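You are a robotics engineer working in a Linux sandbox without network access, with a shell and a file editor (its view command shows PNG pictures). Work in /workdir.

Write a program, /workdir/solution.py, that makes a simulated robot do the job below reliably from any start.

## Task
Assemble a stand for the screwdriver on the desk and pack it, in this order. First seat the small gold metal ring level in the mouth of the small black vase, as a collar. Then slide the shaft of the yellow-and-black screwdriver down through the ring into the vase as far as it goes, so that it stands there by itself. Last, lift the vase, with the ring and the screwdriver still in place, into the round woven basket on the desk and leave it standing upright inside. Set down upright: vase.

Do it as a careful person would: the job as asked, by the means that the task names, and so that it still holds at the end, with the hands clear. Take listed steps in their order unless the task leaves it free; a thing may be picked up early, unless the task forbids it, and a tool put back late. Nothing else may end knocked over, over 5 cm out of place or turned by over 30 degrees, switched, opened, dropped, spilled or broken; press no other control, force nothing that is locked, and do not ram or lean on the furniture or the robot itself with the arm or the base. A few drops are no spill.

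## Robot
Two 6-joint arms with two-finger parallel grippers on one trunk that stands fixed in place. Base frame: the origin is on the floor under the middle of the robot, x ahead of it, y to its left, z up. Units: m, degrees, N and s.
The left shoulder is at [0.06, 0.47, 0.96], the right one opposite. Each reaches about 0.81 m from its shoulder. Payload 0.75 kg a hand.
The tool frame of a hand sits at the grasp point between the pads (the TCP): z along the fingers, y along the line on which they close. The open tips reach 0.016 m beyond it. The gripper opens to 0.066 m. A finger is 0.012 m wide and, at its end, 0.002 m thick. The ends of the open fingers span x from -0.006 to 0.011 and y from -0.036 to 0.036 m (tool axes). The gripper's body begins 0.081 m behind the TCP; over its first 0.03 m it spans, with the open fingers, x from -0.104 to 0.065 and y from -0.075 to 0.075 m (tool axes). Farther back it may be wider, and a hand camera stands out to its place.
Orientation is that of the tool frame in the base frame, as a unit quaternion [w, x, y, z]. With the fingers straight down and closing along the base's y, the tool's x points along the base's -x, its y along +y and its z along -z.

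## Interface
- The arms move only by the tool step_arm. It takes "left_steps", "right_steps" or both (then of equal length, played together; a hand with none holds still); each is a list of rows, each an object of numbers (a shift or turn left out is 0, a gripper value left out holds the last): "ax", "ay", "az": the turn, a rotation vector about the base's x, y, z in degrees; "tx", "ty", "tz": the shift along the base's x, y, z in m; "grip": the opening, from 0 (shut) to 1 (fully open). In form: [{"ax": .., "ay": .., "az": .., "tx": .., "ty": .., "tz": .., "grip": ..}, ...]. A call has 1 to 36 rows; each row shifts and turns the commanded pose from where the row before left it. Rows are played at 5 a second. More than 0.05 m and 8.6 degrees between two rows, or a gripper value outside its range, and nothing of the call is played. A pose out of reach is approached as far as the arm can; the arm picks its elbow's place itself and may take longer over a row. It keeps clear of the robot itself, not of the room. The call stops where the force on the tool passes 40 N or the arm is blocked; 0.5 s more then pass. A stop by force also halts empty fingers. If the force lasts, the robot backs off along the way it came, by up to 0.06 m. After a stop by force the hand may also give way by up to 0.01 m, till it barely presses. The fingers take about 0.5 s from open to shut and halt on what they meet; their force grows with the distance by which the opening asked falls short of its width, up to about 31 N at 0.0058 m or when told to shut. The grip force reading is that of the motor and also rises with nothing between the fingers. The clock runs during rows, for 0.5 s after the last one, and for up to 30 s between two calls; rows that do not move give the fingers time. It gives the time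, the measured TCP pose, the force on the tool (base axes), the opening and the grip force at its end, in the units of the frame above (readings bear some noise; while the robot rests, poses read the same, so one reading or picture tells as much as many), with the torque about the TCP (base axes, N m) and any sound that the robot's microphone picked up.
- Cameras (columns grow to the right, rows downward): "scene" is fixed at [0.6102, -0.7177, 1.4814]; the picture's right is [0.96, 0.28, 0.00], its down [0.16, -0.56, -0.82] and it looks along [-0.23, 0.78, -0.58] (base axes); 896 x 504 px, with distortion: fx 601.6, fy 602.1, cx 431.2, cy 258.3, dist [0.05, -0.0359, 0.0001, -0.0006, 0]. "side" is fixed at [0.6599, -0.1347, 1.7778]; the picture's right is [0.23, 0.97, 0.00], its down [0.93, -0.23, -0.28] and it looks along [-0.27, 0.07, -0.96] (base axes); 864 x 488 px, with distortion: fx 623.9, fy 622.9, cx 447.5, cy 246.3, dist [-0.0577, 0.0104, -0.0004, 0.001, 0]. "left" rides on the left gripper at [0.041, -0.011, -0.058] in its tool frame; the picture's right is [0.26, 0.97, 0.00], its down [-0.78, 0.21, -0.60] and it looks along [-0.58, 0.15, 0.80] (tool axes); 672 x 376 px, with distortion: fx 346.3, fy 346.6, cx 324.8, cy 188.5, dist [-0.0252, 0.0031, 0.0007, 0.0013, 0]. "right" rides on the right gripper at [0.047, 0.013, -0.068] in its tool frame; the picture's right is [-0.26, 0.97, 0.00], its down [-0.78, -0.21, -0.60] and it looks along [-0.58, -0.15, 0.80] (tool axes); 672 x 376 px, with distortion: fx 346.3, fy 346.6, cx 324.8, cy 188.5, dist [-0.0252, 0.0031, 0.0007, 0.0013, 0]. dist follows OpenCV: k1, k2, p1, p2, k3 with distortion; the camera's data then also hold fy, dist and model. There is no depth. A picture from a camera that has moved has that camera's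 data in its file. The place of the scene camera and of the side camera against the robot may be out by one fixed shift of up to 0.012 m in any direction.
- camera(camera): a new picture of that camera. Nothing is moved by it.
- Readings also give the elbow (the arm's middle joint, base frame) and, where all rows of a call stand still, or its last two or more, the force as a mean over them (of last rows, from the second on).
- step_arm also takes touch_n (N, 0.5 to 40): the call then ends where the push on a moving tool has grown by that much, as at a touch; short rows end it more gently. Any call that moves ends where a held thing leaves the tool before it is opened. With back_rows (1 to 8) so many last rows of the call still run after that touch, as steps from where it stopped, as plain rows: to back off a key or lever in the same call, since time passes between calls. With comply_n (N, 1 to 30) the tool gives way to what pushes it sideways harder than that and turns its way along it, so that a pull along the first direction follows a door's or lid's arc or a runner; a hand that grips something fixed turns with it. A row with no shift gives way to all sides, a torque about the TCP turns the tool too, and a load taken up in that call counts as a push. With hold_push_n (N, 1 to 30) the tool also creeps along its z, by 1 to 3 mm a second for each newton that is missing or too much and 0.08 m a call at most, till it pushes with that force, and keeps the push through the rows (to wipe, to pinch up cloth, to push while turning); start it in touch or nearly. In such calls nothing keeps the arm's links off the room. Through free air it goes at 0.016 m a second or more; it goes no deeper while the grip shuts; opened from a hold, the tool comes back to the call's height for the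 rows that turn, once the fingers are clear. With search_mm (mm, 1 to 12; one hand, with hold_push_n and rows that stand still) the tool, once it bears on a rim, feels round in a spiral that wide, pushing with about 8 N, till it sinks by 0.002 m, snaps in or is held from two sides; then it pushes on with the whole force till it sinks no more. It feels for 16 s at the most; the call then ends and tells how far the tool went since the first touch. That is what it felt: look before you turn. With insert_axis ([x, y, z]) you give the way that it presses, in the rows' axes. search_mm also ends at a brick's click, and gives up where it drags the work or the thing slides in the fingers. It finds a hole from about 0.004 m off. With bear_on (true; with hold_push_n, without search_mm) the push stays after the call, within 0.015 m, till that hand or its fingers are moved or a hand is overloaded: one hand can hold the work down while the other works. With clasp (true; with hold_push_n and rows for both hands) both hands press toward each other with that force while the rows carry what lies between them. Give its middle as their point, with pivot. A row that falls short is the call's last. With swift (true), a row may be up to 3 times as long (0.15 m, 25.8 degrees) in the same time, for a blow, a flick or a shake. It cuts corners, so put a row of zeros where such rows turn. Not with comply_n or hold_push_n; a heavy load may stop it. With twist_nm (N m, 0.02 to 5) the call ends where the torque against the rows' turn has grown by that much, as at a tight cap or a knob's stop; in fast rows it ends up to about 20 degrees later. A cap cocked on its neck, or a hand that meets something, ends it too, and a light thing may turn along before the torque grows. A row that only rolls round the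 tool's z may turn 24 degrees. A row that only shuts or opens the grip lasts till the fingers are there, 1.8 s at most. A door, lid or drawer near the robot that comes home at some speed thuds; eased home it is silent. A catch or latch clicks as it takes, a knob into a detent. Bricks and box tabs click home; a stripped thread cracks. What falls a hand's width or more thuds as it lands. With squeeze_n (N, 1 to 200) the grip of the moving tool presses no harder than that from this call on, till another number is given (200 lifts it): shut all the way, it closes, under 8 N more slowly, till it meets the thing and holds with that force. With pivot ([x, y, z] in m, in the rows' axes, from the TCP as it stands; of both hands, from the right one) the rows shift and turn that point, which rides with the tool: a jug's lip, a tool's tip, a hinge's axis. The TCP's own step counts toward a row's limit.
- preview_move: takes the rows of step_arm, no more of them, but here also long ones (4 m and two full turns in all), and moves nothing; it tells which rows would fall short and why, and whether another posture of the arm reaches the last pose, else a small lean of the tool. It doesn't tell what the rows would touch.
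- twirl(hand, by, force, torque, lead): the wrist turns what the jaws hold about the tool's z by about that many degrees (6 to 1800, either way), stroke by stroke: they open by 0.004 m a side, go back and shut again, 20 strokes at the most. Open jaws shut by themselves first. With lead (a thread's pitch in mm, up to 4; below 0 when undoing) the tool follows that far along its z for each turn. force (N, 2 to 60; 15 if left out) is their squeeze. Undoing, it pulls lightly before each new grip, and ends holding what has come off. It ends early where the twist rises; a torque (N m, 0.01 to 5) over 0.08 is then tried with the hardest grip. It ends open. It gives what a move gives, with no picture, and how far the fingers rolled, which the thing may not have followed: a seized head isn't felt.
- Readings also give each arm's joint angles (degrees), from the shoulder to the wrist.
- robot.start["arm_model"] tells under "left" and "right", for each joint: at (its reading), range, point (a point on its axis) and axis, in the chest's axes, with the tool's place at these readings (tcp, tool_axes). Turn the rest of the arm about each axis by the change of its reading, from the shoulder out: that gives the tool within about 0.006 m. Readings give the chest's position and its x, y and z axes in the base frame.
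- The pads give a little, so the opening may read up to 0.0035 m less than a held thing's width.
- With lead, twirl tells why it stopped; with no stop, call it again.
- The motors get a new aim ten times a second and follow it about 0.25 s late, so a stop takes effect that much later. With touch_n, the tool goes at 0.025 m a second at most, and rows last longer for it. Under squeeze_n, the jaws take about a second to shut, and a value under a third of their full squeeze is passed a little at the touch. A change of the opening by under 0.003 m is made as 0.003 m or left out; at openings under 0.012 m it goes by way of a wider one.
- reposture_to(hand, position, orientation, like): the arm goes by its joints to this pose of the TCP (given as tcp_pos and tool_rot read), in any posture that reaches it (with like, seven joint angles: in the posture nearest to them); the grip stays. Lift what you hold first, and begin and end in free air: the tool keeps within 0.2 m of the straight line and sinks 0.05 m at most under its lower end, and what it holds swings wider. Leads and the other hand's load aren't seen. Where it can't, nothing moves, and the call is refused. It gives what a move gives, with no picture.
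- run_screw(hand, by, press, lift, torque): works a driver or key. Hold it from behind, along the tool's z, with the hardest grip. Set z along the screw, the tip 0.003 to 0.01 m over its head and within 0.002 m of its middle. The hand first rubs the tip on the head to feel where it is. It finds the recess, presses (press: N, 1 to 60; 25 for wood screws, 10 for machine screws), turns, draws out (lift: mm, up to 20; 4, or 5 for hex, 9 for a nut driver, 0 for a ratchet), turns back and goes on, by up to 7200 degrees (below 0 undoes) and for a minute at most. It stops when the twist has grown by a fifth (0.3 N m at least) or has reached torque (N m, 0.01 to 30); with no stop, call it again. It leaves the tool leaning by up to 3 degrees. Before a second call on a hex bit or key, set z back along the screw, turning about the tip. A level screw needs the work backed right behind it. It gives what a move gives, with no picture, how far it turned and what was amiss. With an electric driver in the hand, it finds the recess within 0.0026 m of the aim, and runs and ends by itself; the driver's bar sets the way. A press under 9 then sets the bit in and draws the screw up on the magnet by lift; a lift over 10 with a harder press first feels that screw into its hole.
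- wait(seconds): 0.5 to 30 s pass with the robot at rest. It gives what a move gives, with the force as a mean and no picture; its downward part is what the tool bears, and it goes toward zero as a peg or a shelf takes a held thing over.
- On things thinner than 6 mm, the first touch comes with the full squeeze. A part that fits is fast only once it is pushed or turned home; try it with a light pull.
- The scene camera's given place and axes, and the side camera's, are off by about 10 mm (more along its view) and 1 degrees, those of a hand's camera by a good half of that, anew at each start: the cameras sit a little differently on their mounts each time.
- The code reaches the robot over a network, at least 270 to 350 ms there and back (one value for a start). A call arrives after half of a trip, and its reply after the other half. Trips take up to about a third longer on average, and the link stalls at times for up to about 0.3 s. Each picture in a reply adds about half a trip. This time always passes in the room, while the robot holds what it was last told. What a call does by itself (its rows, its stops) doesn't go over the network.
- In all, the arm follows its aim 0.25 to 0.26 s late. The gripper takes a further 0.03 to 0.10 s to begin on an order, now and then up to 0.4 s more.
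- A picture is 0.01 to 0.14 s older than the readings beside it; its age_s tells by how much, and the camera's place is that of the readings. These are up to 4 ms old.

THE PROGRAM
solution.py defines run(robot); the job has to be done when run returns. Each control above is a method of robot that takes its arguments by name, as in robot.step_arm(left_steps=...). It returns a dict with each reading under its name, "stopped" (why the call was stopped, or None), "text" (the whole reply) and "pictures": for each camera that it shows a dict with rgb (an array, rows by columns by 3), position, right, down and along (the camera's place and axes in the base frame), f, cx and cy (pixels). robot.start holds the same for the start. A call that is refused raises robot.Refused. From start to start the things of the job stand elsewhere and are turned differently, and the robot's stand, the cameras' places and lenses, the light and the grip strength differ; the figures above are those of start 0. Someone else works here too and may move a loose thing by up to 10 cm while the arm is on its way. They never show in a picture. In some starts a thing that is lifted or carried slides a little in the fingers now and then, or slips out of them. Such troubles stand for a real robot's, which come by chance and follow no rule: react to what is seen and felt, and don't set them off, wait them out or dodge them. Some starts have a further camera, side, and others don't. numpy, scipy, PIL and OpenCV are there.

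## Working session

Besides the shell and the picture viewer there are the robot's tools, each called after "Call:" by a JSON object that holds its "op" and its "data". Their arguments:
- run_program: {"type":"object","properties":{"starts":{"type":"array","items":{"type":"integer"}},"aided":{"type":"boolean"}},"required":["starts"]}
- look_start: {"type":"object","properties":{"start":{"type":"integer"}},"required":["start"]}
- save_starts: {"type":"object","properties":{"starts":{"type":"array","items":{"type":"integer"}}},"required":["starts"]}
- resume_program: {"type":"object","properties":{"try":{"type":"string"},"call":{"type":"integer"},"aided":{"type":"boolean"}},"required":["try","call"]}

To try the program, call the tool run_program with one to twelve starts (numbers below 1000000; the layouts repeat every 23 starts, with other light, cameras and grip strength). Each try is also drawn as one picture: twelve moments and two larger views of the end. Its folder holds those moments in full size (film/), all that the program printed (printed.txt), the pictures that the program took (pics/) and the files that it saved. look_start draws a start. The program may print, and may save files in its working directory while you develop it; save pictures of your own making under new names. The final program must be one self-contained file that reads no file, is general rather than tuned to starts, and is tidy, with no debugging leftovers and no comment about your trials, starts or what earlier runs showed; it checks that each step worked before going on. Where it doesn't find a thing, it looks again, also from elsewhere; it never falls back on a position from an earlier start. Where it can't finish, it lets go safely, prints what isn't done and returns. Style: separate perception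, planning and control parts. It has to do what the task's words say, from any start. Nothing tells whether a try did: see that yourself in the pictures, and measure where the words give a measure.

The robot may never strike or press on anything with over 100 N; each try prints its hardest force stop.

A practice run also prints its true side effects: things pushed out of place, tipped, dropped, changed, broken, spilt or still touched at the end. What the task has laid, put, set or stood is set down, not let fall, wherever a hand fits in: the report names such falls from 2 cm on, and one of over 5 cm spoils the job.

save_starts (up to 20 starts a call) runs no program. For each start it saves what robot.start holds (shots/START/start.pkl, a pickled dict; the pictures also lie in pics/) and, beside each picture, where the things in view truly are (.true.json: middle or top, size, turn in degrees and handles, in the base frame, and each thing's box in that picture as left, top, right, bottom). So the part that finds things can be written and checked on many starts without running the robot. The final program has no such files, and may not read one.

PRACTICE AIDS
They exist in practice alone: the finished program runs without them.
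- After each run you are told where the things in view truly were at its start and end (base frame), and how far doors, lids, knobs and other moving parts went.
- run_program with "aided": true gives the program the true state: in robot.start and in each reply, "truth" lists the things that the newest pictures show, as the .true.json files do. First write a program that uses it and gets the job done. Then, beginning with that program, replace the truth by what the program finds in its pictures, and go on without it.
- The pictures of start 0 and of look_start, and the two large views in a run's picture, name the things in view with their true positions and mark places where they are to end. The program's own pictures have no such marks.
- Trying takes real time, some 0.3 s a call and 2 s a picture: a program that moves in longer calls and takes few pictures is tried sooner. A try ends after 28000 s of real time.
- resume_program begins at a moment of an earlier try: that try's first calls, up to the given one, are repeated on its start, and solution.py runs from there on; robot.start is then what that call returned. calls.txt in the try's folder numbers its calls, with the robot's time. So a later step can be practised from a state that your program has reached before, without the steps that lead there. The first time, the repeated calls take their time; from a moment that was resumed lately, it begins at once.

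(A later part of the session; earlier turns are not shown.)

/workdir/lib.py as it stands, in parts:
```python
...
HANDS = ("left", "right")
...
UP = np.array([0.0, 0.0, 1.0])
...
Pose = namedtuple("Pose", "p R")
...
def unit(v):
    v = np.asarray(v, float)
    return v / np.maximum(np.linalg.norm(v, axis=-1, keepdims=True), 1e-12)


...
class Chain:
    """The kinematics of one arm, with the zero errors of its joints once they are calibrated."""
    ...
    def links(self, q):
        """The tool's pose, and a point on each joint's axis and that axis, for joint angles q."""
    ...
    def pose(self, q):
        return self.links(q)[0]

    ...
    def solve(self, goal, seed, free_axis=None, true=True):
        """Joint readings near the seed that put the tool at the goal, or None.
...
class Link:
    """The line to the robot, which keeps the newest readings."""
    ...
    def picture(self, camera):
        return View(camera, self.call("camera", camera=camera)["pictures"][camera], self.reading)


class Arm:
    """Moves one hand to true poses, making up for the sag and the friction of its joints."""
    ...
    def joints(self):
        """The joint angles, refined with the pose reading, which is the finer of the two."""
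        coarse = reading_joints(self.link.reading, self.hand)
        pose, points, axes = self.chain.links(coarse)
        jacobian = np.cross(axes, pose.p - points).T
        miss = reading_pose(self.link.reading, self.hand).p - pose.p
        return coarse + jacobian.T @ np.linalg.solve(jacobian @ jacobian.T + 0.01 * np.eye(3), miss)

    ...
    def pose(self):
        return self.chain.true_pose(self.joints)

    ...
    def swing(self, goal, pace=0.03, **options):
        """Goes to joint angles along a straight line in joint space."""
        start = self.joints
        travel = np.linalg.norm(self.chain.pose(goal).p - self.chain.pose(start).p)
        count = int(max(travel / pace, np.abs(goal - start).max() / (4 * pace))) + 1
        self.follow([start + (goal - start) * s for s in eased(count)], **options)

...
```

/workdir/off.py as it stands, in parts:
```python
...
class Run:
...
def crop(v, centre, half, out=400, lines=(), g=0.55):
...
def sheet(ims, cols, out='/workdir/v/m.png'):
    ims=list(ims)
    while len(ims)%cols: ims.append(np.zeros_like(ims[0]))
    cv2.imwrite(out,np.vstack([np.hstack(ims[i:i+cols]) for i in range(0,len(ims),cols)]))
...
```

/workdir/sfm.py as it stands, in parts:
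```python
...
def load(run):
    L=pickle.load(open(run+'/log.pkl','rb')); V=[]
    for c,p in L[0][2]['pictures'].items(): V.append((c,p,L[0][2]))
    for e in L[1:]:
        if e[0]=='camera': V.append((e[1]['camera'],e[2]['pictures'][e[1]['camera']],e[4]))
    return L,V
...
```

```bash
cd /workdir && cat src/20_calibration.py src/50_control.py
```

```text
# ======================================================================================
# Calibration: the joints' zero errors and the cameras' mounts, from the grain of the desk
# ======================================================================================

Features = namedtuple("Features", "xy rays descriptors angles")


def finger_silhouette(views):
    """The pixels that stay dark and colourless in all pictures of one hand camera: its open fingers."""
    brightest = np.percentile([cv2.blur(v.rgb, (3, 3)) for v in views], 90, axis=0)
    dark = (brightest[..., 0] < 0.5 * np.percentile(brightest[..., 0], 65)).astype(np.uint8)
    dark = cv2.morphologyEx(dark, cv2.MORPH_OPEN, np.ones((3, 3), np.uint8))
    count, labels, stats, _ = cv2.connectedComponentsWithStats(dark)
    large = [i for i in range(1, count) if stats[i, cv2.CC_STAT_AREA] > 0.02 * dark.size]
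    return np.isin(labels, large).astype(np.uint8)


def desk_features(view, usable):
    """SIFT features of the picture as it would look from straight above the desk."""
    cell = 0.001
    grid = desk_grid(cell)
    grey = np.log(view.rgb.astype(np.float32).mean(2) + 12)
    grey = np.clip(128 + 250 * (grey - cv2.GaussianBlur(grey, (0, 0), 12)), 0, 255).astype(np.uint8)
    uv = view.project(grid).astype(np.float32)
    flat = cv2.remap(grey, uv, None, cv2.INTER_CUBIC, borderValue=128)
    mask = cv2.erode(cv2.remap(usable, uv, None, cv2.INTER_NEAREST), np.ones((7, 7), np.uint8))
    points, descriptors = cv2.SIFT_create(2500, contrastThreshold=0.015, edgeThreshold=8).detectAndCompute(flat, mask)
    if len(points) < 12:
        return None
    places = grid[0, 0] + cell * np.array([[k.pt[1], k.pt[0], 0.0] for k in points])
    return Features(places[:, :2].astype(np.float32), view.local_rays(view.project(places)),
                    np.sqrt(descriptors / descriptors.sum(1, keepdims=True)),
                    np.array([k.angle for k in points], np.float32))


def match_features(a, b):
    """Index pairs of the features that show the same spots of the desk."""
    cost = 2 - 2 * a.descriptors @ b.descriptors.T
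    apart = np.hypot(a.xy[:, None, 0] - b.xy[None, :, 0], a.xy[:, None, 1] - b.xy[None, :, 1])
    cost[(apart > 0.1) | (np.abs((a.angles[:, None] - b.angles[None] + 180) % 360 - 180) > 25)] = 4
    rows, best = np.arange(len(cost)), cost.argmin(1)
    first, second = np.partition(cost, 1, axis=1)[:, :2].T
    good = (first < 0.6 * second) & (first < 0.25) & (cost.argmin(0)[best] == rows)
    rows, best = rows[good], best[good]
    if len(rows) >= 10:
        _, inliers = cv2.findHomography(1000 * a.xy[rows], 1000 * b.xy[best], cv2.RANSAC, 1.5)
        if inliers is not None and inliers.sum() >= 10:
            kept = np.flatnonzero(inliers.ravel())
            kept = kept[::len(kept) // 80 + 1]
            return rows[kept], best[kept]
    return rows[:0], best[:0]


class Calibration:
    """Finds how the arms and cameras truly stand, and puts each new picture in its true place."""

    def __init__(self, chains, cameras):
        self.chains = chains
        self.slots, spread = {}, []
        for name in cameras:
            start = len(spread)
            if name in HANDS:  # turn and shift of the mount, then the joints' zero errors
                spread += [0.008] * 3 + [0.005] * 3 + [0.015, 0.008, 0.008, 0.04, 0.03, 0.05]
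            else:
                spread += [0.015] * 3 + [0.01] * 3
            self.slots[name] = slice(start, len(spread))
        self.spread = np.array(spread)
        self.values = np.zeros(len(spread))

    def mounted(self, view, values):
        """The camera's pose with the error of its mount, but not that of the arm, taken out."""
        own = values[self.slots[view.name]]
        frame = view.tool.R if view.tool else np.eye(3)
        return Pose(view.given.p + frame @ own[3:6], turn(frame @ own[:3]) @ view.given.R)

    def camera_pose(self, view, values):
        pose = self.mounted(view, values)
        if view.name not in HANDS:
            return pose
        R, t = self.chains[view.name].correction(view.joints[view.name], values[self.slots[view.name]][6:])
        return Pose(R @ pose.p + t, R @ pose.R)

    def place(self, view):
        """Gives the view its true pose, and marks where the robot stands in front of the scene."""
        view.p, view.R = self.camera_pose(view, self.values)
        view.depth[:] = 9.0
        for hand, chain in self.chains.items():
            if hand == view.name:
                tool = chain.true_pose(view.joints[hand])
                for corners in finger_corners(hand, view.openings[hand]):
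                    corners[[0, 3]] += [[1.0], [0.35]] * (corners[[0, 3]] - corners[[1, 2]])
                    uv = view.project(tool.p + corners @ tool.R.T)
                    wedge = np.vstack([uv, uv[[0, 3]] + 400 * unit(uv[[0, 3]] - uv[[1, 2]])]).astype(np.int32)
                    cv2.fillConvexPoly(view.depth, cv2.convexHull(wedge), 0.0)
                    cv2.polylines(view.depth, [cv2.convexHull(wedge)], True, 0.0, 7)
                continue
            centres, radii = chain.spheres(view.joints[hand], view.openings[hand])
            depths = (centres - view.p) @ view.R[:, 2]
            for i in np.argsort(-depths):
                if depths[i] > radii[i]:
                    size = int(1.1 * radii[i] / depths[i] * view.K[0, 0]) + 2
                    cv2.circle(view.depth, tuple(view.project(centres[i]).astype(int).tolist()), size, depths[i], -1)
        return view

    def finger_misfit(self, view, distance_map, values):
        """How far, in pixels, the edges of the finger model lie from those of the silhouette."""
        corners = finger_corners(view.name, view.openings[view.name])
        shares = np.linspace(0.15, 0.85, 5)[:, None]
        points = (corners[:, :-1, None] + shares * np.diff(corners, axis=1)[:, :, None]).reshape(-1, 3)
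        camera = self.mounted(view, values)
        uv = view.pixels((view.tool.p + points @ view.tool.R.T - camera.p) @ camera.R)
        return ndimage.map_coordinates(distance_map, [uv[:, 1], uv[:, 0]], order=1, mode="nearest")

    def fit(self, views):
        """Adjusts all errors so that the views agree on the desk. Returns the good matches per camera."""
        masks, outlines = {}, []
        for hand in HANDS:
            own = [v for v in views if v.name == hand]
            fingers = finger_silhouette(own)
            masks[hand] = cv2.erode(1 - fingers, np.ones((9, 9), np.uint8))
            signed = ndimage.distance_transform_edt(1 - fingers) - ndimage.distance_transform_edt(fingers)
            outlines.append((own[0], ndimage.gaussian_filter(signed, 1.0)))
        features = [desk_features(self.place(v), masks.get(v.name, 1) * (v.depth > 5).astype(np.uint8)) for v in views]
        owners, rays = [], []
        for i, j in combinations(range(len(views)), 2):
            if features[i] and features[j]:
                a, b = match_features(features[i], features[j])
                owners += [(i, j)] * len(a)
                rays += list(zip(features[i].rays[a], features[j].rays[b]))
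        if not owners:
            return dict.fromkeys(self.slots, 0)
        owners, rays = np.array(owners), np.array(rays)

        def desk_misfit(values):
            poses = [self.camera_pose(v, values) for v in views]
            origins = np.array([pose.p for pose in poses])[owners]
            directions = np.einsum("nkij,nkj->nki", np.array([pose.R for pose in poses])[owners], rays)
            depths = (DESK_Z - origins[..., 2]) / directions[..., 2]
            spots = origins + directions * depths[..., None]
            return 400 * (spots[:, 0] - spots[:, 1])[:, :2] / np.linalg.norm(depths, axis=1, keepdims=True)

        def residuals(scaled, weights, finger_weight):
            values = scaled * self.spread
            fingers = [finger_weight * self.finger_misfit(v, signed, values) for v, signed in outlines]
            return np.concatenate([(desk_misfit(values) * weights[:, None]).ravel(), scaled, *fingers])

        weights = np.full(len(owners), 0.1)
        for scale, finger_weight in ((8, 0.3), (4, 0.3), (2, 0.5), (1.5, 1), (1, 1), (1, 1)):
            self.values = self.spread * least_squares(
                residuals, self.values / self.spread, args=(weights, finger_weight), loss="soft_l1", max_nfev=4).x
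            misfit = np.linalg.norm(desk_misfit(self.values), axis=1)
            weights = 0.5 / (1 + (misfit / scale) ** 2)
        for hand in HANDS:
            self.chains[hand].zero_error = self.values[self.slots[hand]][6:].copy()
        self.debug = (np.median(misfit), [self.finger_misfit(v, s, self.values) for v, s in outlines], outlines)
        names = np.array([self.place(v).name for v in views])[owners]
        return {name: int(np.sum((names == name).any(1) & (misfit < 1.5))) for name in self.slots}
# ======================================================================================
# Control
# ======================================================================================

FULL_OPENING = 0.066

# A soft joint rests behind its aim: it sags by SAG x its gravity moment, and friction holds it
# up to PLAY + PLAY_PER_LOAD x that moment to either side (degrees; moments in N m).
SAG = np.array([0.0, 0.163, 0.09, 0.73, 0.73, 0.0])
PLAY = np.array([0.16, 0.38, 0.27, 0.16, 0.16, 0.17])
PLAY_PER_LOAD = np.array([0.0, 0.095, 0.025, 0.0, 0.0, 0.0])
TAKE_UP = np.radians([0.15, 0.2, 0.2, 0.2, 0.2, 0.2])  # the travel over which half of the play is taken up
NIMBLE = np.array([0.7, 0.15, 0.8, 1.0, 1.0, 0.3])  # how much each joint is used for the last millimetres


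class Setback(Exception):
    """A step did not work out, but may be tried again."""


class Link:
    """The line to the robot, which keeps the newest readings."""

    def __init__(self, robot):
        self.robot = robot
        self.reading = robot.start

    def call(self, control, **arguments):
        try:
            reply = getattr(self.robot, control)(**arguments)
        except self.robot.Refused as refusal:
            raise Setback(f"{control} was refused: {refusal}") from refusal
        if "left_tcp_pos" in reply:
            self.reading = reply
        return reply

    def picture(self, camera):
        return View(camera, self.call("camera", camera=camera)["pictures"][camera], self.reading)


class Arm:
    """Moves one hand to true poses, making up for the sag and the friction of its joints."""

    def __init__(self, link, hand, chain):
        self.link, self.hand, self.chain = link, hand, chain
        self.payload = 0.0
        self.synchronise()

    @property
    def joints(self):
        """The joint angles, refined with the pose reading, which is the finer of the two."""
        coarse = reading_joints(self.link.reading, self.hand)
        pose, points, axes = self.chain.links(coarse)
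        jacobian = np.cross(axes, pose.p - points).T
        miss = reading_pose(self.link.reading, self.hand).p - pose.p
        return coarse + jacobian.T @ np.linalg.solve(jacobian @ jacobian.T + 0.01 * np.eye(3), miss)

    @property
    def pose(self):
        return self.chain.true_pose(self.joints)

    @property
    def opening(self):
        return self.link.reading[self.hand + "_gripper_width"]

    def synchronise(self):
        """Makes the robot's commanded pose a known one, close to where the arm stands."""
        q = self.joints
        self.push = np.zeros(6)  # each joint's place within its play, from -1 to 1
        self.command = self.chain.pose(q - self.lag(q, self.push))
        x, y, z, w = Rotation.from_matrix(self.command.R).as_quat()
        self.link.call("reposture_to", hand=self.hand, position=self.command.p.tolist(),
                       orientation=[float(w), float(x), float(y), float(z)],
                       like=np.degrees(np.insert(q, 2, 0.0)).tolist())

    def sag_and_play(self, q):
        pose, points, axes = self.chain.links(q)
        masses = ((points[2], 0.9, 2), (points[4], 0.75, 3), (0.6 * points[4] + 0.4 * pose.p, 0.75, 5),
                  (pose.p, self.payload, 5))
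        moment = np.zeros(6)
        for place, mass, carriers in masses:
            moment[:carriers] += np.sum(np.cross(place - points, -9.81 * mass * UP) * axes, axis=1)[:carriers]
        return np.radians(SAG * moment), np.radians(PLAY + PLAY_PER_LOAD * np.abs(moment))

    def lag(self, q, push):
        sag, play = self.sag_and_play(q)
        return sag - push * play

    def follow(self, path, opening=None, **options):
        """Plays a list of joint angles, one a row. What the lag model misses now is carried along."""
        previous = self.joints
        expected = self.chain.pose(previous - self.lag(previous, self.push))
        shift, twist = self.command.p - expected.p, self.command.R @ expected.R.T
        rows, length = [], 0.0
        for q in path:
            self.push = np.clip(self.push + (q - previous) / TAKE_UP, -1, 1)
            length += np.linalg.norm(self.chain.pose(q).p - self.chain.pose(previous).p)
            previous = q
            aim = self.chain.pose(q - self.lag(q, self.push))
            share = np.exp(-length / 0.25)
            aim = Pose(aim.p + share * shift, turn(share * turn_vector(twist)) @ aim.R)
            step = np.r_[aim.p - self.command.p, np.degrees(turn_vector(aim.R @ self.command.R.T))]
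            parts = int(max(np.linalg.norm(step[:3]) / 0.049, np.linalg.norm(step[3:]) / 8.5)) + 1
            rows += [dict(zip(("tx", "ty", "tz", "ax", "ay", "az"), (step / parts).tolist())) for _ in range(parts)]
            self.command = aim
        rows.append({"tz": 0.0})
        if opening is not None:
            rows[0]["grip"] = opening / FULL_OPENING
        for first in range(0, len(rows), 36):
            reply = self.link.call("step_arm", **{self.hand + "_steps": rows[first:first + 36]}, **options)
            if reply["stopped"]:
                self.synchronise()
                raise Setback(f"the {self.hand} arm was stopped: {reply['stopped']}")

    def swing(self, goal, pace=0.03, **options):
        """Goes to joint angles along a straight line in joint space."""
        start = self.joints
        travel = np.linalg.norm(self.chain.pose(goal).p - self.chain.pose(start).p)
        count = int(max(travel / pace, np.abs(goal - start).max() / (4 * pace))) + 1
        self.follow([start + (goal - start) * s for s in eased(count)], **options)

    def slide(self, goal, pace=0.02, free_axis=None, **options):
        """Goes to a true pose along a straight line."""
        q, start = self.joints, self.pose
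        twist = turn_vector(goal.R @ start.R.T)
        count = int(max(np.linalg.norm(goal.p - start.p) / pace, np.linalg.norm(twist) / (4 * pace))) + 1
        path = []
        for s in eased(count):
            q = self.chain.solve(Pose(start.p + s * (goal.p - start.p), turn(s * twist) @ start.R), q, free_axis)
            if q is None:
                raise Setback(f"the {self.hand} hand cannot reach {goal.p.round(3)}")
            path.append(q)
        self.follow(path, **options)

    def nudge(self, shift):
        """Shifts the command by a few millimetres as it is; small turns would only add noise."""
        self.command = Pose(self.command.p + shift, self.command.R)
        rows = [dict(zip(("tx", "ty", "tz"), shift.tolist())), {"tz": 0.0}]
        self.link.call("step_arm", **{self.hand + "_steps": rows})

    def settle(self, goal, tolerance=0.001, free_axis=None, pace=0.02):
        """Slides to a pose, then corrects until the readings agree with it."""
        for _ in range(5):
            self.slide(goal, pace, free_axis)
            if np.linalg.norm(self.pose.p - goal.p) < tolerance:
                break

    def grip(self, opening, squeeze=200):
        rows = [{"grip": opening / FULL_OPENING}, {"tz": 0.0}]
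        self.link.call("step_arm", **{self.hand + "_steps": rows}, squeeze_n=squeeze)


def eased(count):
    """Shares of a way, from its first step to its end, with shorter steps at both ends."""
    if count < 3:
        return np.arange(1, count + 1) / count
    steps = np.r_[0.5, np.ones(count - 1), 0.5]
    return np.cumsum(steps) / steps.sum()
```

```bash
cd /workdir && cat src/30_perception.py; cat dev/common.py dev/recorder.py build.py off.py
```

```text
# ======================================================================================
# Perception: the outlines of the four things, and where they fit the pictures
# ======================================================================================

Outline = namedtuple("Outline", "points across lengths yellow")
Match = namedtuple("Match", "pose score seen")  # seen: how many whole outlines the views show together


class Solid:
    """A body of revolution about its own z.

    The profile lists (radius, height) in mm, counterclockwise round the material. Its stretches
    that are named in yellow have that colour, and its corners named in lines show as edges.
    """

    def __init__(self, profile, yellow=(), lines=(), step=0.004, sectors=40):
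        self.corners = np.array(profile, float) / 1000
        counts = (np.linalg.norm(np.diff(self.corners, axis=0), axis=1) / step).astype(int) + 1
        stretch = np.repeat(np.arange(len(counts)), counts)
        shares = np.concatenate([np.arange(n) / n for n in counts])
        self.starts = self.corners[stretch] + shares[:, None] * np.diff(self.corners, axis=0)[stretch]
        self.runs = np.diff(np.vstack([self.starts, self.corners[-1]]), axis=0)
        self.normals = unit(self.runs[:, ::-1] * [1, -1])
        self.yellow = np.isin(stretch, yellow)
        self.lines = np.isin(stretch, lines) & (shares == 0)
        self.azimuths = np.linspace(0, 2 * np.pi, sectors, endpoint=False)
        self.radius, self.height = self.corners.max(0)
        self.base = self.corners[:, 1].min()
        self.centre = UP * (self.base + self.height) / 2
        self.size = np.hypot(2 * self.radius, self.height - self.base)
        self.material = np.zeros((500, 200), np.uint8)  # [height, radius] in half millimetres
        cv2.fillPoly(self.material, [np.rint((self.corners - [0, self.base]) * 2000 + [0, 1]).astype(np.int32)], 1)

    def hides(self, pose, points, camera, margin=0.0):
        """Which of the points the body hides from a camera at that place."""
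        points, camera = (points - pose.p) @ pose.R, (camera - pose.p) @ pose.R
        rays = unit(camera - points)
        nearest = np.sum((self.centre - points) * rays, axis=1, keepdims=True)
        along = nearest + np.arange(-self.size / 2, self.size / 2, 0.0015)
        spots = points[:, None] + along[..., None] * rays[:, None]
        rows = np.clip((spots[..., 2] - self.base) * 2000 + 1.5, 0, 499).astype(int)
        columns = np.clip(np.hypot(spots[..., 0], spots[..., 1]) * 2000 + 0.5, 0, 199).astype(int)
        return np.any((self.material[rows, columns] > 0) & (along > margin), axis=1)

    def outline(self, pose, camera):
        """Points on the edges that a camera sees, each with the direction across its edge."""
        def spun(flat, azimuth):
            return np.stack([flat[:, 0] * np.cos(azimuth), flat[:, 0] * np.sin(azimuth), flat[:, 1]], -1)

        eye = (camera - pose.p) @ pose.R
        bearing, distance = np.arctan2(eye[1], eye[0]), np.hypot(eye[0], eye[1])
        middles = self.starts + self.runs / 2
        level = np.sum(self.normals * (middles - [0, eye[2]]), axis=1)
        slope = self.normals[:, 0] * distance

        flanks = np.tile(np.flatnonzero(np.abs(level) < np.abs(slope)), 2)
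        sides = bearing + np.arccos(level[flanks] / slope[flanks]) * np.repeat([-1, 1], len(flanks) // 2)
        facing = slope[:, None] * np.cos(self.azimuths - bearing) > level[:, None]
        before, yellow_before = np.roll(facing, 1, axis=0), np.roll(self.yellow, 1)
        stripe = facing & before & (self.lines | (self.yellow != yellow_before))[:, None]
        node, sector = np.nonzero((stripe | (facing != before)) & (self.starts[:, :1] > 0))
        turned, stripe = self.azimuths[sector], stripe[node, sector]
        outward = unit(self.normals[node] + self.normals[node - 1])
        away = np.where(stripe[:, None], self.runs[node] * np.where(self.yellow[node], -1, 1)[:, None], outward)
        shown = np.where(facing[node, sector], self.yellow[node], yellow_before[node])
        arcs = np.column_stack([self.starts[node, 0] * self.azimuths[1], np.zeros(len(node))])

        points = np.vstack([spun(middles[flanks], sides), spun(self.starts[node], turned)])
        normals = np.vstack([spun(self.normals[flanks], sides), spun(outward, turned)])
        runs = np.vstack([spun(self.runs[flanks], sides), spun(arcs, turned + np.pi / 2)])
        away = np.vstack([normals[:len(flanks)], spun(away, turned)])
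        yellow = np.r_[self.yellow[flanks], np.where(stripe, self.yellow[node] != yellow_before[node], shown)]
        across = np.cross(runs, unit(eye - points))
        across *= np.sign(np.sum(across * away, axis=1, keepdims=True))
        free = ~self.hides(pose, pose.p + (points + 0.0007 * normals) @ pose.R.T, camera, 0.002)
        return Outline(pose.p + points[free] @ pose.R.T, unit(across[free]) @ pose.R.T,
                       np.linalg.norm(across[free], axis=1), yellow[free])


RING = Solid([(15.5 + 4 * np.cos(a), 4 * np.sin(a)) for a in np.linspace(0, 2 * np.pi, 13)],
             yellow=range(12), sectors=30)
VASE = Solid([(0, 0), (25, 0), (40, 38.5), (19.8, 90.5), (24.6, 110), (22.5, 110), (17, 90.5), (36, 38.5), (22, 6), (0, 6)],
             lines=[4])
DRIVER = Solid([(0, 0), (1, 0), (2.7, 9), (2.7, 95.5), (7, 95.5), (11.7, 99), (13.7, 105), (12.8, 126), (16, 145),
                (16.3, 179), (17.2, 189), (14.5, 197), (7, 201.5), (0, 202.5)],
               yellow=[3, 4, 5, 6, 9, 10, 11, 12], sectors=24)
BASKET = Solid([(0, 0), (55, 0), (63, 22), (67.5, 45), (72.5, 65), (72.5, 70), (67, 70), (67, 64), (63, 45), (58, 24),
                (49, 5), (0, 5)], lines=[6, 10], step=0.008, sectors=64)


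def edge_strengths(view, outline, offsets):
    """For each outline point and each offset across it, how much of an edge the picture shows (0 to 1)."""
    spacing = offsets[1] - offsets[0]
    rays = unit(outline.points - view.p)
    along = np.cross(outline.across, rays) * outline.lengths[:, None]
    spots = outline.points[:, None] + offsets[:, None] * outline.across[:, None]
    colours = np.mean([sample(view.colours, view.project(spots + k * along[:, None])) for k in (-0.33, 0, 0.33)], 0)
    blur = max(0.0004, 0.8 * view.pixel_size(outline.points[0]), 0.7 * spacing) / spacing
    slopes = 3 * blur * ndimage.gaussian_filter1d(colours, blur, axis=1, order=1)
    plain = np.linalg.norm(slopes[..., :3], axis=-1) / 0.35
    strength = np.where(outline.yellow[:, None], np.maximum(-slopes[..., 3], 0) / 0.2, plain) ** 2
    return strength / (1 + strength) * view.sees(spots)


def fit_outline(solid, pose, views, freedom, pivot=None, others=()):
    """Moves a body till its outline lies on the edges in the views.

    Each row of freedom is a motion that may be needed, at its likely size: a turn about the
    pivot (a point in the body's own frame) and a shift. Others are (solid, pose) that may hide it.
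    """
    freedom = np.array(freedom, float)
    pivot = solid.centre if pivot is None else pivot
    start, chance = pose, np.random.default_rng(0)
    amounts, score, seen = np.zeros(len(freedom)), 0.0, 0.0
    reach = np.linalg.norm(freedom * ([solid.size / 3] * 3 + [1] * 3), axis=1).max()
    for scope in (1.0, 0.4, 0.15, 0.0):
        span = max(3 * scope * reach, 0.005)
        offsets = np.linspace(-span, span, 41)
        strengths, levers, weights, seen = [], [], [], 0.0
        for view in views:
            whole = solid.outline(pose, view.p)
            shown = view.sees(whole.points)
            for other, place in others:
                shown &= ~other.hides(place, whole.points, view.p)
            if shown.sum() >= 8:
                part = Outline(*(field[shown] for field in whole))
                arms = part.points - pose.p - pose.R @ pivot
                strengths.append(edge_strengths(view, part, offsets))
                levers.append(np.hstack([np.cross(arms, part.across), part.across]) @ freedom.T)
                weights.append(part.lengths / (0.0005 + view.pixel_size(pose.p)))
                seen += part.lengths.sum() / whole.lengths.sum()
        if not strengths:
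            return Match(pose, 0.0, 0.0)
        strengths, levers, weights = np.vstack(strengths), np.vstack(levers), np.concatenate(weights)
        weights /= weights.sum()

        tries = scope * chance.normal(size=(600, len(freedom))) * chance.uniform(0, 1.6, (600, 1))
        places = np.clip(np.rint(tries @ levers.T / (offsets[1] - offsets[0])) + 20, 0, 40).astype(int)
        merit = strengths[np.arange(len(weights)), places] @ weights - 0.004 * np.sum((amounts + tries) ** 2, axis=1)
        step = tries[merit.argmax()]
        for _ in range(6):
            pull = strengths ** 2 * np.exp(-0.5 * ((offsets - (levers @ step)[:, None]) / (span / 8)) ** 2)
            trust = 60 * weights * pull.sum(1) / (pull.sum(1) + 0.5) / (span / 8) ** 2
            wanted = pull @ offsets / (pull.sum(1) + 1e-9)
            step = np.linalg.solve(levers.T * trust @ levers + np.eye(len(step)), levers.T @ (trust * wanted) - amounts)
        amounts = amounts + step
        motion = amounts @ freedom
        R = turn(motion[:3]) @ start.R
        pose = Pose(start.p + (start.R - R) @ pivot + motion[3:], R)
        on_edge = np.abs(offsets - (levers @ step)[:, None]) < 0.0008
        score = weights @ ((strengths * on_edge).max(1) - np.median(strengths, axis=1))
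    return Match(pose, float(score), seen)


def shifts(*vectors):
    return [np.r_[0, 0, 0, vector] for vector in vectors]


def turns(*vectors):
    return [np.r_[vector, 0, 0, 0] for vector in vectors]


def on_desk(reach):
    """The freedom of a thing that stands on the desk, about that far from where it is thought to be."""
    return shifts([reach, 0, 0], [0, reach, 0], [0, 0, 0.0005])


CELL = 0.002


def overhead(views, z):
    """Brightness and yellowness over the level plane at height z, averaged over the views."""
    grid = desk_grid(CELL, z)
    total, count = np.zeros(grid.shape[:2] + (2,), np.float32), np.zeros(grid.shape[:2] + (1,), np.float32)
    for view in views:
        shown = view.sees(grid)
        if shown.sum() > 500:
            colours = sample(view.colours, view.project(grid))[..., [1, 3]]
            total[shown] += colours[shown] - np.median(colours[shown], axis=0)
            count[shown] += 1
    return grid, total / (count + 0.3)


def band_mean(image, inner, outer):
    """The mean of an overhead image between two radii round each cell."""
    steps = CELL * np.arange(-int(outer / CELL), int(outer / CELL) + 1)
    distance = np.hypot(*np.meshgrid(steps, steps))
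    kernel = ((distance >= inner) & (distance <= outer)).astype(np.float32)
    return cv2.filter2D(image, -1, kernel / kernel.sum())


def peaks(merit, count):
    """The cells of the highest local maxima."""
    tops = np.argwhere((merit == ndimage.maximum_filter(merit, 11)) & (merit > 0))
    return [tuple(top) for top in tops[np.argsort(-merit[tuple(tops.T)])[:count]]]


def standing(point, z=DESK_Z):
    return Pose(np.array([point[0], point[1], z]), np.eye(3))


def lying_driver(tip, yaw):
    """The screwdriver at rest on the desk, pointing along a heading."""
    return Pose(np.array([tip[0], tip[1], DESK_Z + 0.006]), frame_about(0.055 * UP - heading(yaw)))


def ring_guesses(views):
    grid, image = overhead(views, DESK_Z + 0.005)
    yellow = image[..., 1]
    merit = band_mean(yellow, 0.013, 0.019) - np.maximum(band_mean(yellow, 0, 0.008), band_mean(yellow, 0.024, 0.032))
    return [(merit[cell], standing(grid[cell], DESK_Z - RING.base)) for cell in peaks(merit, 3)]


def vase_guesses(views):
    """The mouth shows as a dark spot, or as a yellow one once the ring or the handle is in it."""
    grid, image = overhead(views, DESK_Z + VASE.height - 0.004)
    dark = band_mean(image[..., 0], 0.024, 0.034) - band_mean(image[..., 0], 0, 0.015)
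    yellow = band_mean(image[..., 1], 0.01, 0.02) - band_mean(image[..., 1], 0.026, 0.036)
    return [(merit[cell], standing(grid[cell])) for merit in (dark, yellow) for cell in peaks(merit, 4)]


def basket_guesses(views):
    grid, image = overhead(views, DESK_Z + BASKET.height)
    pale = image[..., 1] + 0.2 * image[..., 0]
    merit = band_mean(pale, 0.05, 0.072) - band_mean(pale, 0.078, 0.095)
    return [(merit[cell], standing(grid[cell])) for cell in peaks(merit, 3)]


def driver_guesses(views):
    """The handle shows as two yellow spots with a dull stretch between them."""
    grid, image = overhead(views, DESK_Z + 0.02)
    spots = band_mean(image[..., 1], 0, 0.009)
    yaws = np.radians(np.arange(0, 180, 7.5))

    def at(along, aside, yaw):
        return np.roll(spots, np.rint(-(turn(UP * yaw) @ [along, aside, 0])[:2] / CELL).astype(int), (0, 1))

    merits = np.array([np.minimum(at(0.04, 0, yaw), at(-0.04, 0, yaw))
                       - np.maximum(spots, (at(0, 0.03, yaw) + at(0, -0.03, yaw)) / 2) for yaw in yaws])
    best, found = merits.max(0), []
    for cell in peaks(best, 2):
        for yaw in yaws[merits[(slice(None),) + cell].argmax()] + np.array([0, np.pi]):
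            found.append((best[cell], lying_driver(grid[cell] + 0.151 * heading(yaw), yaw)))
    return found


def search(solid, guesses, views, freedom):
    """Tries each guess in the views that show it best, and returns the matches from best to worst."""
    matches = []
    for merit, pose in guesses(views):
        centre = pose.p + pose.R @ solid.centre
        near = sorted((v for v in views if v.sees(centre[None])[0]), key=lambda v: v.pixel_size(centre))
        matches.append((merit, fit_outline(solid, pose, near[:6], freedom)))
    return sorted(matches, key=lambda match: -match[1].score)
SURVEY = {"right": [(55, 21, 72, -7, 57, 101), (42, 34, 51, 26, 73, 88), (37, 19, 80, 39, 48, 96), (46, 40, 31, -9, 114, -38),
                    (39, 8, 90, -14, 64, -81), (57, 40, 42, -39, 79, -107), (66, 29, 67, -51, 101, -45), (66, 21, 82, -57, 88, -20)],
          "left": [(59, 33, 49, 11, 82, 83), (53, 37, 43, 14, 79, 96), (53, 21, 66, -2, 88, 25), (56, 37, 41, -15, 93, -66),
                   (56, 37, 48, -27, 72, -106), (67, 36, 59, -62, 72, -100), (68, 34, 61, -58, 84, -66), (65, 6, 102, -52, 50, -70)]}
PARK = {"right": (55, -28, 106, 0, 88, 40), "left": (62, -28, 106, 0, 88, 45)}
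def setup(rec):
    link = Link(rec)
    chains = {h: Chain(rec.start, h) for h in HANDS}
    views = [View(n, p, rec.start) for n, p in rec.start["pictures"].items()]
    cal = Calibration(chains, [v.name for v in views])
    arms = {h: Arm(link, h, chains[h]) for h in HANDS}
    arms["left"].swing(np.radians(PARK["left"]))
    for h in ("right", "left"):
        for q in SURVEY[h]:
            arms[h].swing(np.radians(q), pace=0.04); views.append(link.picture(h))
        arms[h].swing(np.radians(PARK[h]), pace=0.04)
    views += [link.picture(n) for n in cal.slots]
    good = cal.fit(views)
    rec.notes["cal"] = cal.values
    print(good, round(cal.debug[0], 2), [round(float(np.abs(f).mean()), 2) for f in cal.debug[1]])
    return link, chains, cal, arms, views
import pickle as _pickle, traceback as _tb
np.set_printoptions(precision=4, suppress=True, linewidth=200)
class Recorder:
    def __init__(s, robot):
        s.robot, s.start, s.Refused = robot, robot.start, robot.Refused
        s.log = [("start", {}, robot.start)]; s.T = {}; s.see(robot.start); s.notes = {}
    def see(s, r):
        for t in r.get("truth") or []: s.T[t["name"]] = t
    def __getattr__(s, name):
        def f(**k):
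            r = getattr(s.robot, name)(**k); s.log.append((name, k, r)); s.see(r); return r
        return f
    def save(s): _pickle.dump((s.log, s.notes), open("log.pkl", "wb"))
def run(robot):
    rec = Recorder(robot)
    try: main(rec)
    except Exception: _tb.print_exc(file=__import__("sys").stdout)
    finally: rec.save()
import glob,sys
s='\n\n'.join(open(f).read() for f in sorted(glob.glob('/workdir/src/*.py')))
open('/workdir/lib.py','w').write(s)
if len(sys.argv)>1: s+='\n\n'+open(f'/workdir/dev/{sys.argv[1]}.py').read()+'\n\n'+open('/workdir/dev/recorder.py').read()
open('/workdir/solution.py','w').write(s)
import pickle, sys, numpy as np, cv2
from lib import *
np.set_printoptions(precision=4, suppress=True, linewidth=200)
class Run:
        s.log, s.notes = pickle.load(open(f'/workdir/runs/{path}/log.pkl','rb'))
        s.start = s.log[0][2]
        s.chains = {h: Chain(s.start, h) for h in HANDS}
        s.views = []; s.T = {}; reading = s.start; T={}
        for i,(n,k,r) in enumerate(s.log):
            if 'left_tcp_pos' in r: reading = r
            for t in r.get('truth') or []: T[t['name']] = t
            for c,p in (r.get('pictures') or {}).items():
                v = View(c,p,reading); v.i = i; v.T = dict(T); s.views.append(v)
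        s.T = T
        s.cal = Calibration(s.chains, list(s.start['pictures']))
        import os
        if os.path.exists(f'/workdir/runs/{path}/cal.npy'): s.notes['cal']=np.load(f'/workdir/runs/{path}/cal.npy')
        if 'cal' in s.notes and len(s.notes['cal'])==len(s.cal.values): s.apply(s.notes['cal'])
    def apply(s, values):
        s.cal.values = values
        for h in HANDS: s.chains[h].zero_error = values[s.cal.slots[h]][6:].copy()
        for v in s.views: s.cal.place(v)
    def v(s, i, name=None):
        return [v for v in s.views if v.i==i and name in (None,v.name)][0]
def bright(rgb, g=0.55): return (255*(rgb/255.)**g).astype(np.uint8)
def crop(v, centre, half, out=400, lines=(), g=0.55):
    c = v.project(centre); r = half/v.pixel_size(centre); k = out/(2*r)
    M = np.array([[k,0,out/2-k*c[0]],[0,k,out/2-k*c[1]]])
    im = cv2.warpAffine(bright(v.rgb,g)[...,::-1].copy(), M, (out,out), flags=cv2.INTER_CUBIC)
    for pts,col in lines:
        for u in v.project(pts).reshape(-1,2):
            u = M@np.r_[u,1]
            if np.all(np.abs(u)<5000): cv2.circle(im,(int(u[0]*16),int(u[1]*16)),16,col,-1,cv2.LINE_AA,4)
    cv2.putText(im,f'{getattr(v,"i","")} {v.name}',(3,14),0,0.5,(0,255,255),1)
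    return im
def sheet(ims, cols, out='/workdir/v/m.png'):
    ims=list(ims)
    while len(ims)%cols: ims.append(np.zeros_like(ims[0]))
    cv2.imwrite(out,np.vstack([np.hstack(ims[i:i+cols]) for i in range(0,len(ims),cols)]))
def circle(c, r, n=40, axis=UP):
    a=np.linspace(0,2*np.pi,n,endpoint=False); F=frame_about(axis)
    return np.asarray(c)+r*(np.cos(a)[:,None]*F[:,0]+np.sin(a)[:,None]*F[:,1])
def show(v, items, centre, half, out=450, g=0.5):
    lines=[]
    for solid,pose in items:
        o=solid.outline(pose,v.p); ok=v.sees(o.points)
        for s2,p2 in items:
            if s2 is not solid: ok&=~s2.hides(p2,o.points,v.p)
        lines+=[(o.points[ok&~o.yellow],(0,0,255)),(o.points[ok&o.yellow],(255,0,255))]
    return crop(v,centre,half,out,[l for l in lines if len(l[0])],g)
def stand(xy,z=DESK_Z): return Pose(np.array([xy[0],xy[1],z]),np.eye(3))
```

View /workdir/start0/pics/000_scene.png

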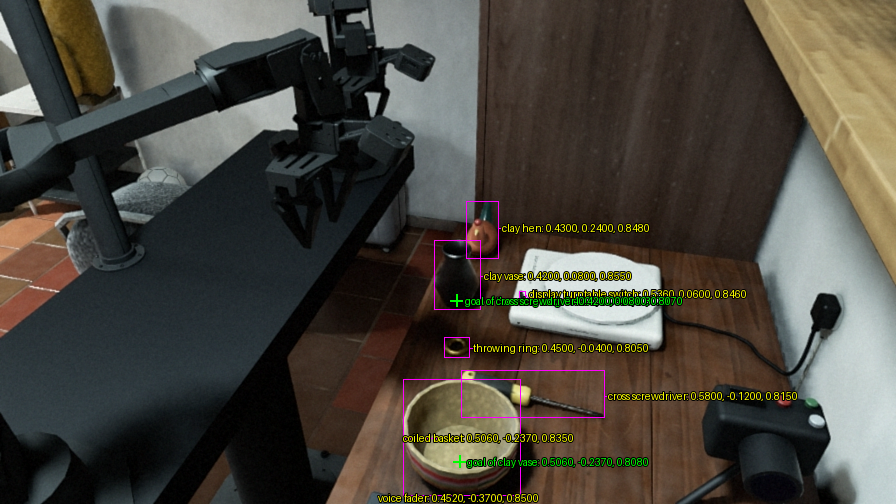

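```bash
cd /workdir && ls runs; ls runs/012_start20; cat shots/0/pics/*side*.true.json | python3 -c "
import json,sys
d=json.load(sys.stdin)
for t in (d if isinstance(d,list) else d.get('things',d)): print(t)
" | cut -c1-330; cat dev/fine.py; cat t1.py
```

```text
003_start2
004_start2
004_start6
005_start3
006_start2
006_start9
007_start2
008_start2
009_start2
010_start2
011_start2
012_start18
012_start19
012_start20
calls.txt
film
film.png
log.pkl
pics
printed.txt
solution.py
{'name': 'throwing ring', 'centre': [0.45, -0.04, 0.805], 'size': [0.047, 0.048, 0.014], 'yaw': 0.0, 'tilt': 0, 'foot_top_z': [0.798, 0.812], 'box': [468, 264, 494, 290]}
{'name': 'clay vase', 'centre': [0.42, 0.08, 0.855], 'size': [0.08, 0.076, 0.111], 'yaw': 0.0, 'tilt': 0, 'foot_top_z': [0.8, 0.911], 'box': [526, 206, 577, 262]}
{'name': 'cross screwdriver', 'centre': [0.58, -0.12, 0.815], 'size': [0.204, 0.034, 0.031], 'yaw': 0.0, 'tilt': 0, 'foot_top_z': [0.8, 0.831], 'handles': [[0.524, -0.12, 0.815]], 'box': [427, 303, 467, 436]}
{'name': 'coiled basket', 'centre': [0.506, -0.237, 0.835], 'size': [0.147, 0.147, 0.07], 'yaw': -6.0, 'tilt': 0, 'foot_top_z': [0.8, 0.87], 'box': [310, 283, 411, 384]}
{'name': 'voice fader', 'centre': [0.452, -0.37, 0.85], 'handles': [[0.452, -0.37, 0.853]], 'moves': 'slides', 'axis': [1.0, 0.0, 0.0], 'now': 0.0, 'shut_open': [0.0, 0.064], 'box': [261, 313, 277, 325]}
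{'name': 'clay hen', 'centre': [0.43, 0.24, 0.848], 'size': [0.12, 0.06, 0.097], 'yaw': -90.0, 'tilt': 0, 'foot_top_z': [0.8, 0.897], 'box': [620, 202, 695, 244]}
{'name': 'display turntable switch', 'centre': [0.536, 0.06, 0.846], 'handles': [[0.535, 0.06, 0.851]], 'moves': 'turns', 'axis': [0.0, 1.0, 0.0], 'pivot': [0.54, 0.06, 0.835], 'now': -0.0, 'shut_open': [0.0, 36.0], 'box': [556, 306, 565, 315]}
{'name': 'keys fader', 'centre': [0.452, -0.426, 0.85], 'handles': [[0.452, -0.426, 0.853]], 'moves': 'slides', 'axis': [1.0, 0.0, 0.0], 'now': 0.0, 'shut_open': [0.0, 0.064], 'box': [225, 321, 240, 333]}
{'name': 'voice bass knob', 'centre': [0.56, -0.37, 0.85], 'handles': [[0.56, -0.37, 0.855]], 'moves': 'turns', 'axis': [0.0, 0.0, -1.0], 'pivot': [0.56, -0.37, 0.84], 'now': 130.0, 'shut_open': [0.0, 260.0], 'box': [275, 384, 287, 397]}
{'name': 'tape fader', 'centre': [0.452, -0.482, 0.85], 'handles': [[0.452, -0.482, 0.853]], 'moves': 'slides', 'axis': [1.0, 0.0, 0.0], 'now': 0.0, 'shut_open': [0.0, 0.064], 'box': [188, 329, 204, 340]}
{'name': 'keys bass knob', 'centre': [0.56, -0.426, 0.85], 'handles': [[0.56, -0.426, 0.855]], 'moves': 'turns', 'axis': [0.0, 0.0, -1.0], 'pivot': [0.56, -0.426, 0.84], 'now': 130.0, 'shut_open': [0.0, 260.0], 'box': [237, 392, 250, 406]}
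{'name': 'voice treble knob', 'centre': [0.612, -0.37, 0.85], 'handles': [[0.612, -0.37, 0.855]], 'moves': 'turns', 'axis': [0.0, 0.0, -1.0], 'pivot': [0.612, -0.37, 0.84], 'now': 130.0, 'shut_open': [0.0, 260.0], 'box': [280, 420, 293, 433]}
def jmove(a, q):
    a.push = np.clip(a.push + (q - a.joints) / TAKE_UP, -1, 1)
    a.aim = q - a.lag(q, a.push) + a.bias
    a.command = a.chain.pose(a.aim)
    x, y, z, w = Rotation.from_matrix(a.command.R).as_quat()
    r = a.link.call("reposture_to", hand=a.hand, position=a.command.p.tolist(), orientation=[float(w), float(x), float(y), float(z)], like=np.degrees(np.insert(a.aim, 2, 0.0)).tolist())
def main(rec):
    link = Link(rec); chains = {h: Chain(rec.start, h) for h in HANDS}
    L = Arm(link, "left", chains["left"]); R = Arm(link, "right", chains["right"])
    R.swing(np.radians((25,-15,95,0,85,0)))
    rng = np.random.default_rng(0)
    for a, p0, Rm, seed in ((L, [0.38, 0.1, 1.0], tool_axes(np.radians(-45), 0), (45,10,80,0,80,0)), (R, [0.38, 0.05, 1.08], tool_axes(np.radians(60), np.radians(70)), (55,10,80,0,20,0))):
        g = Pose(np.array(p0), Rm); fa = None if a is L else UP; a.swing(a.chain.solve(g, np.radians(seed), fa))
        E = []
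        for k in range(7):
            g = Pose(np.array(p0) + rng.uniform(-0.015, 0.015, 3), Rm); e = []
            a.bias = np.zeros(6); jmove(a, a.chain.solve(g, a.joints, fa))
            for i in range(5):
                e.append(np.linalg.norm(g.p - a.pose.p)); q = a.joints
                a.bias = a.aim - (q - a.lag(q, a.push))
                _, points, axes = a.chain.links(q)
                J = np.cross(axes, a.pose.p - points).T * NIMBLE
                jmove(a, q + NIMBLE * (J.T @ np.linalg.solve(J @ J.T + 1e-4 * np.eye(3), g.p - a.pose.p)))
            e.append(np.linalg.norm(g.p - a.pose.p)); e.append(np.radians(angle_between(a.pose.R[:, 2], Rm[:, 2])) * 3.28)
            E.append(e)
        print(a.hand, " | ".join(" ".join("%.1f" % (1000 * x) for x in e) for e in E))
        if a is L: L.swing(np.radians((55,-25,100,0,85,0)))
from off import *
import time
def test(r,views,label):
    for solid,g,fr,n in ((RING,ring_guesses,on_desk(.004),'throwing ring'),(VASE,vase_guesses,on_desk(.005),'clay vase'),(BASKET,basket_guesses,on_desk(.005),'coiled basket'),(DRIVER,driver_guesses,on_desk(.005)+turns(UP*.07),'cross screwdriver')):
        t=time.time(); M=search(solid,g,views,fr); c=np.array(views[-1].T[n]['centre'])
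        print(label,n[-6:],' | '.join('%.2f %.2f %.1f (%.0f %.0f)'%(me,m.score,m.seen,*(1000*(m.pose.p+m.pose.R@solid.centre-c)[:2])) for me,m in M[:4]),'%.1fs'%(time.time()-t))
for name in sys.argv[1:]:
    r=Run(name); test(r,r.views,name+' all'); test(r,r.views[-4:],name+' last')
```

```bash
cd /workdir && python3 - <<'E'
import pickle
from lib import *
np.set_printoptions(precision=4, suppress=True, linewidth=200)
s=pickle.load(open('shots/0/start.pkl','rb'))
for h in HANDS:
    c=Chain(s,h); p,pts,ax=c.links(np.zeros(6)); print(h); print(pts); print(ax); print(p.p); print(p.R)
E
cat > dev/fing.py <<'E'
def main(rec):
    link = Link(rec); chains = {h: Chain(rec.start, h) for h in HANDS}
    L = Arm(link, "left", chains["left"]); R = Arm(link, "right", chains["right"])
    L.swing(np.radians((62, -28, 106, 0, 88, 45)))
    cam = np.array(rec.start["pictures"]["scene"]["position"])
    p = np.array([0.40, -0.22, 1.10]); d = unit(p - cam)
    for x in (-d, d, np.cross(d, UP)):
        x = unit(x); z = unit(-UP + (UP @ x) * x)
        g = Pose(p, np.column_stack([x, np.cross(z, x), z]))
        for r in (0, 2, -2):
            q = R.chain.solve(g, np.array([.6, 0, 1.3, 0, 1.5, r]))
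            if q is not None: break
        print(None if q is None else np.degrees(q))
        if q is not None: R.swing(q); link.picture("scene")
E
python3 build.py fing
```

```text
left
[[0.0599 0.4699 0.9121]
 [0.0599 0.4699 0.9601]
 [0.1195 0.4699 1.2601]
 [0.1194 0.4699 1.46  ]
 [0.1195 0.4699 1.5601]
 [0.1196 0.4699 1.6648]]
[[ 0.  0. -1.]
 [ 0.  1.  0.]
 [ 0.  1.  0.]
 [ 0. -0. -1.]
 [-0.  1.  0.]
 [-0.  0. -1.]]
[0.1194 0.4698 1.7598]
[[ 1.      0.0007 -0.0008]
 [-0.0007  1.     -0.    ]
 [ 0.0008  0.      1.    ]]
right
[[ 0.0599 -0.4701  0.912 ]
 [ 0.0599 -0.4701  0.9601]
 [ 0.1195 -0.4701  1.2601]
 [ 0.1195 -0.4701  1.4601]
 [ 0.1194 -0.4701  1.5602]
 [ 0.1195 -0.4701  1.665 ]]
[[ 0.      0.      1.    ]
 [-0.      1.      0.    ]
 [-0.      1.      0.    ]
 [-0.      0.      1.    ]
 [-0.      1.      0.    ]
 [-0.0001 -0.      1.    ]]
[ 0.1194 -0.4701  1.76  ]
[[ 1.     -0.0008 -0.0009]
 [ 0.0008  1.     -0.    ]
 [ 0.0009  0.      1.    ]]
```

Call:
{"op": "run_program", "data": {"starts": [2], "aided": true}}

```text
start 2: the program ran to its end; ended at 28 s after 10 calls; force stops 0; side effects: none; picture: runs/013_start2/film.png
truly, at the start (base frame, m): throwing ring middle [0.4, 0.01, 0.805], turned 0.0 degrees; clay vase middle [0.37, 0.13, 0.855], turned 0.0 degrees; cross screwdriver middle [0.53, -0.07, 0.815], turned 0.0 degrees; coiled basket middle [0.408, -0.193, 0.835], turned 95.0 degrees; clay hen middle [0.38, 0.29, 0.848], turned -90.0 degrees; display turntable switch middle [0.486, 0.11, 0.846], turned to -0.0 degrees (shut 0.0, open 36.0); voice fader middle [0.402, -0.32, 0.85], slid to 0.0 (shut 0.0, open 0.064); display turntable plate middle [0.61, 0.18, 0.841], turned to 0.0 degrees (shut 0.0, open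 360.0); display turntable middle [0.59, 0.18, 0.817], turned -90.0 degrees; keys fader middle [0.402, -0.376, 0.85], slid to 0.0 (shut 0.0, open 0.064); voice bass knob middle [0.51, -0.32, 0.85], turned to 130.0 degrees (shut 0.0, open 260.0); tape fader middle [0.402, -0.432, 0.85], slid to 0.0 (shut 0.0, open 0.064); voice treble knob middle [0.562, -0.32, 0.85], turned to 130.0 degrees (shut 0.0, open 260.0); keys bass knob middle [0.51, -0.376, 0.85], turned to 130.0 degrees (shut 0.0, open 260.0)
truly, at the end (base frame, m): throwing ring middle [0.4, 0.01, 0.805], turned 0.0 degrees; clay vase middle [0.37, 0.13, 0.855], turned 0.0 degrees; cross screwdriver middle [0.53, -0.07, 0.815], turned 0.0 degrees; coiled basket middle [0.408, -0.193, 0.835], turned 95.0 degrees; voice fader middle [0.402, -0.32, 0.85], slid to 0.0 (shut 0.0, open 0.064); voice bass knob middle [0.51, -0.32, 0.85], turned to 130.0 degrees (shut 0.0, open 260.0); keys fader middle [0.402, -0.376, 0.85], slid to 0.0 (shut 0.0, open 0.064); voice treble knob middle [0.562, -0.32, 0.85], turned to 130.0 degrees (shut 0.0, open 260.0); keys bass knob middle [0.51, -0.376, 0.85], turned to 130.0 degrees (shut 0.0, open 260.0); tape fader middle [0.402, -0.432, 0.85], slid to 0.0 (shut 0.0, open 0.064); keys treble knob middle [0.562, -0.376, 0.85], turned to 130.0 degrees (shut 0.0, open 260.0); voice gain knob middle [0.614, -0.32, 0.85], turned to 0.0 degrees (shut 0.0, open 260.0); tape bass knob middle [0.51, -0.432, 0.85], turned to 130.0 degrees (shut 0.0, open 260.0); clay hen middle [0.38, 0.29, 0.848], turned -90.0 degrees; sound mixer middle [0.51, -0.43, 0.946], turned -90.0 degrees; keys gain knob middle [0.614, -0.376, 0.85], turned to 0.0 degrees (shut 0.0, open 260.0)
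truly, parts that move: display turntable switch turns from 0 (shut) to 36 (open) degrees: -0 at the start, -0 to -0 on the way, -0 at the end; voice fader slides from 0 (shut) to 64 (open) mm: 0 at the start, 0 to 0 on the way, 0 at the end; display turntable plate turns from 0 (shut) to 360 (open) degrees: 0 at the start, 0 to 0 on the way, 0 at the end; keys fader slides from 0 (shut) to 64 (open) mm: 0 at the start, 0 to 0 on the way, 0 at the end; voice bass knob turns from 0 (shut) to 260 (open) degrees: 130 at the start, 130 to 130 on the way, 130 at the end; tape fader slides from 0 (shut) to 64 (open) mm: 0 at the start, 0 to 0 on the way, 0 at the end; voice treble knob turns from 0 (shut) to 260 (open) degrees: 130 at the start, 130 to 130 on the way, 130 at the end; keys bass knob turns from 0 (shut) to 260 (open) degrees: 130 at the start, 130 to 130 on the way, 130 at the end
[ 55.0601  28.4928  58.3679 -51.9819 120.4504 -71.4528]
[ 55.0659  28.4589  58.4146 -51.8708 120.4172 108.6147]
[  36.3394   13.6291   64.3741   -0.0157  101.9351 -163.6797]
```

```bash
cd /workdir && cat > t3.py <<'E'
from off import *
r=Run('013_start2'); ims=[]
for v in [v for v in r.views if v.name=='scene'][1:]:
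    ch=r.chains['right']; q=v.joints['right']; t=ch.pose(q)
    lines=[]
    for z in np.arange(0.016,-0.13,-0.02):
        for ax in (0,1):
            lines.append((np.array([t.p+t.R[:,2]*z+t.R[:,ax]*y for y in np.arange(-0.08,0.0801,0.01)]),(0,0,255) if ax else (0,255,0)))
    ims.append(crop(v,t.p-0.05*t.R[:,2],0.11,600,lines,0.45))
sheet(ims,3)
E
python3 t3.py
```

```text
(no output)
```

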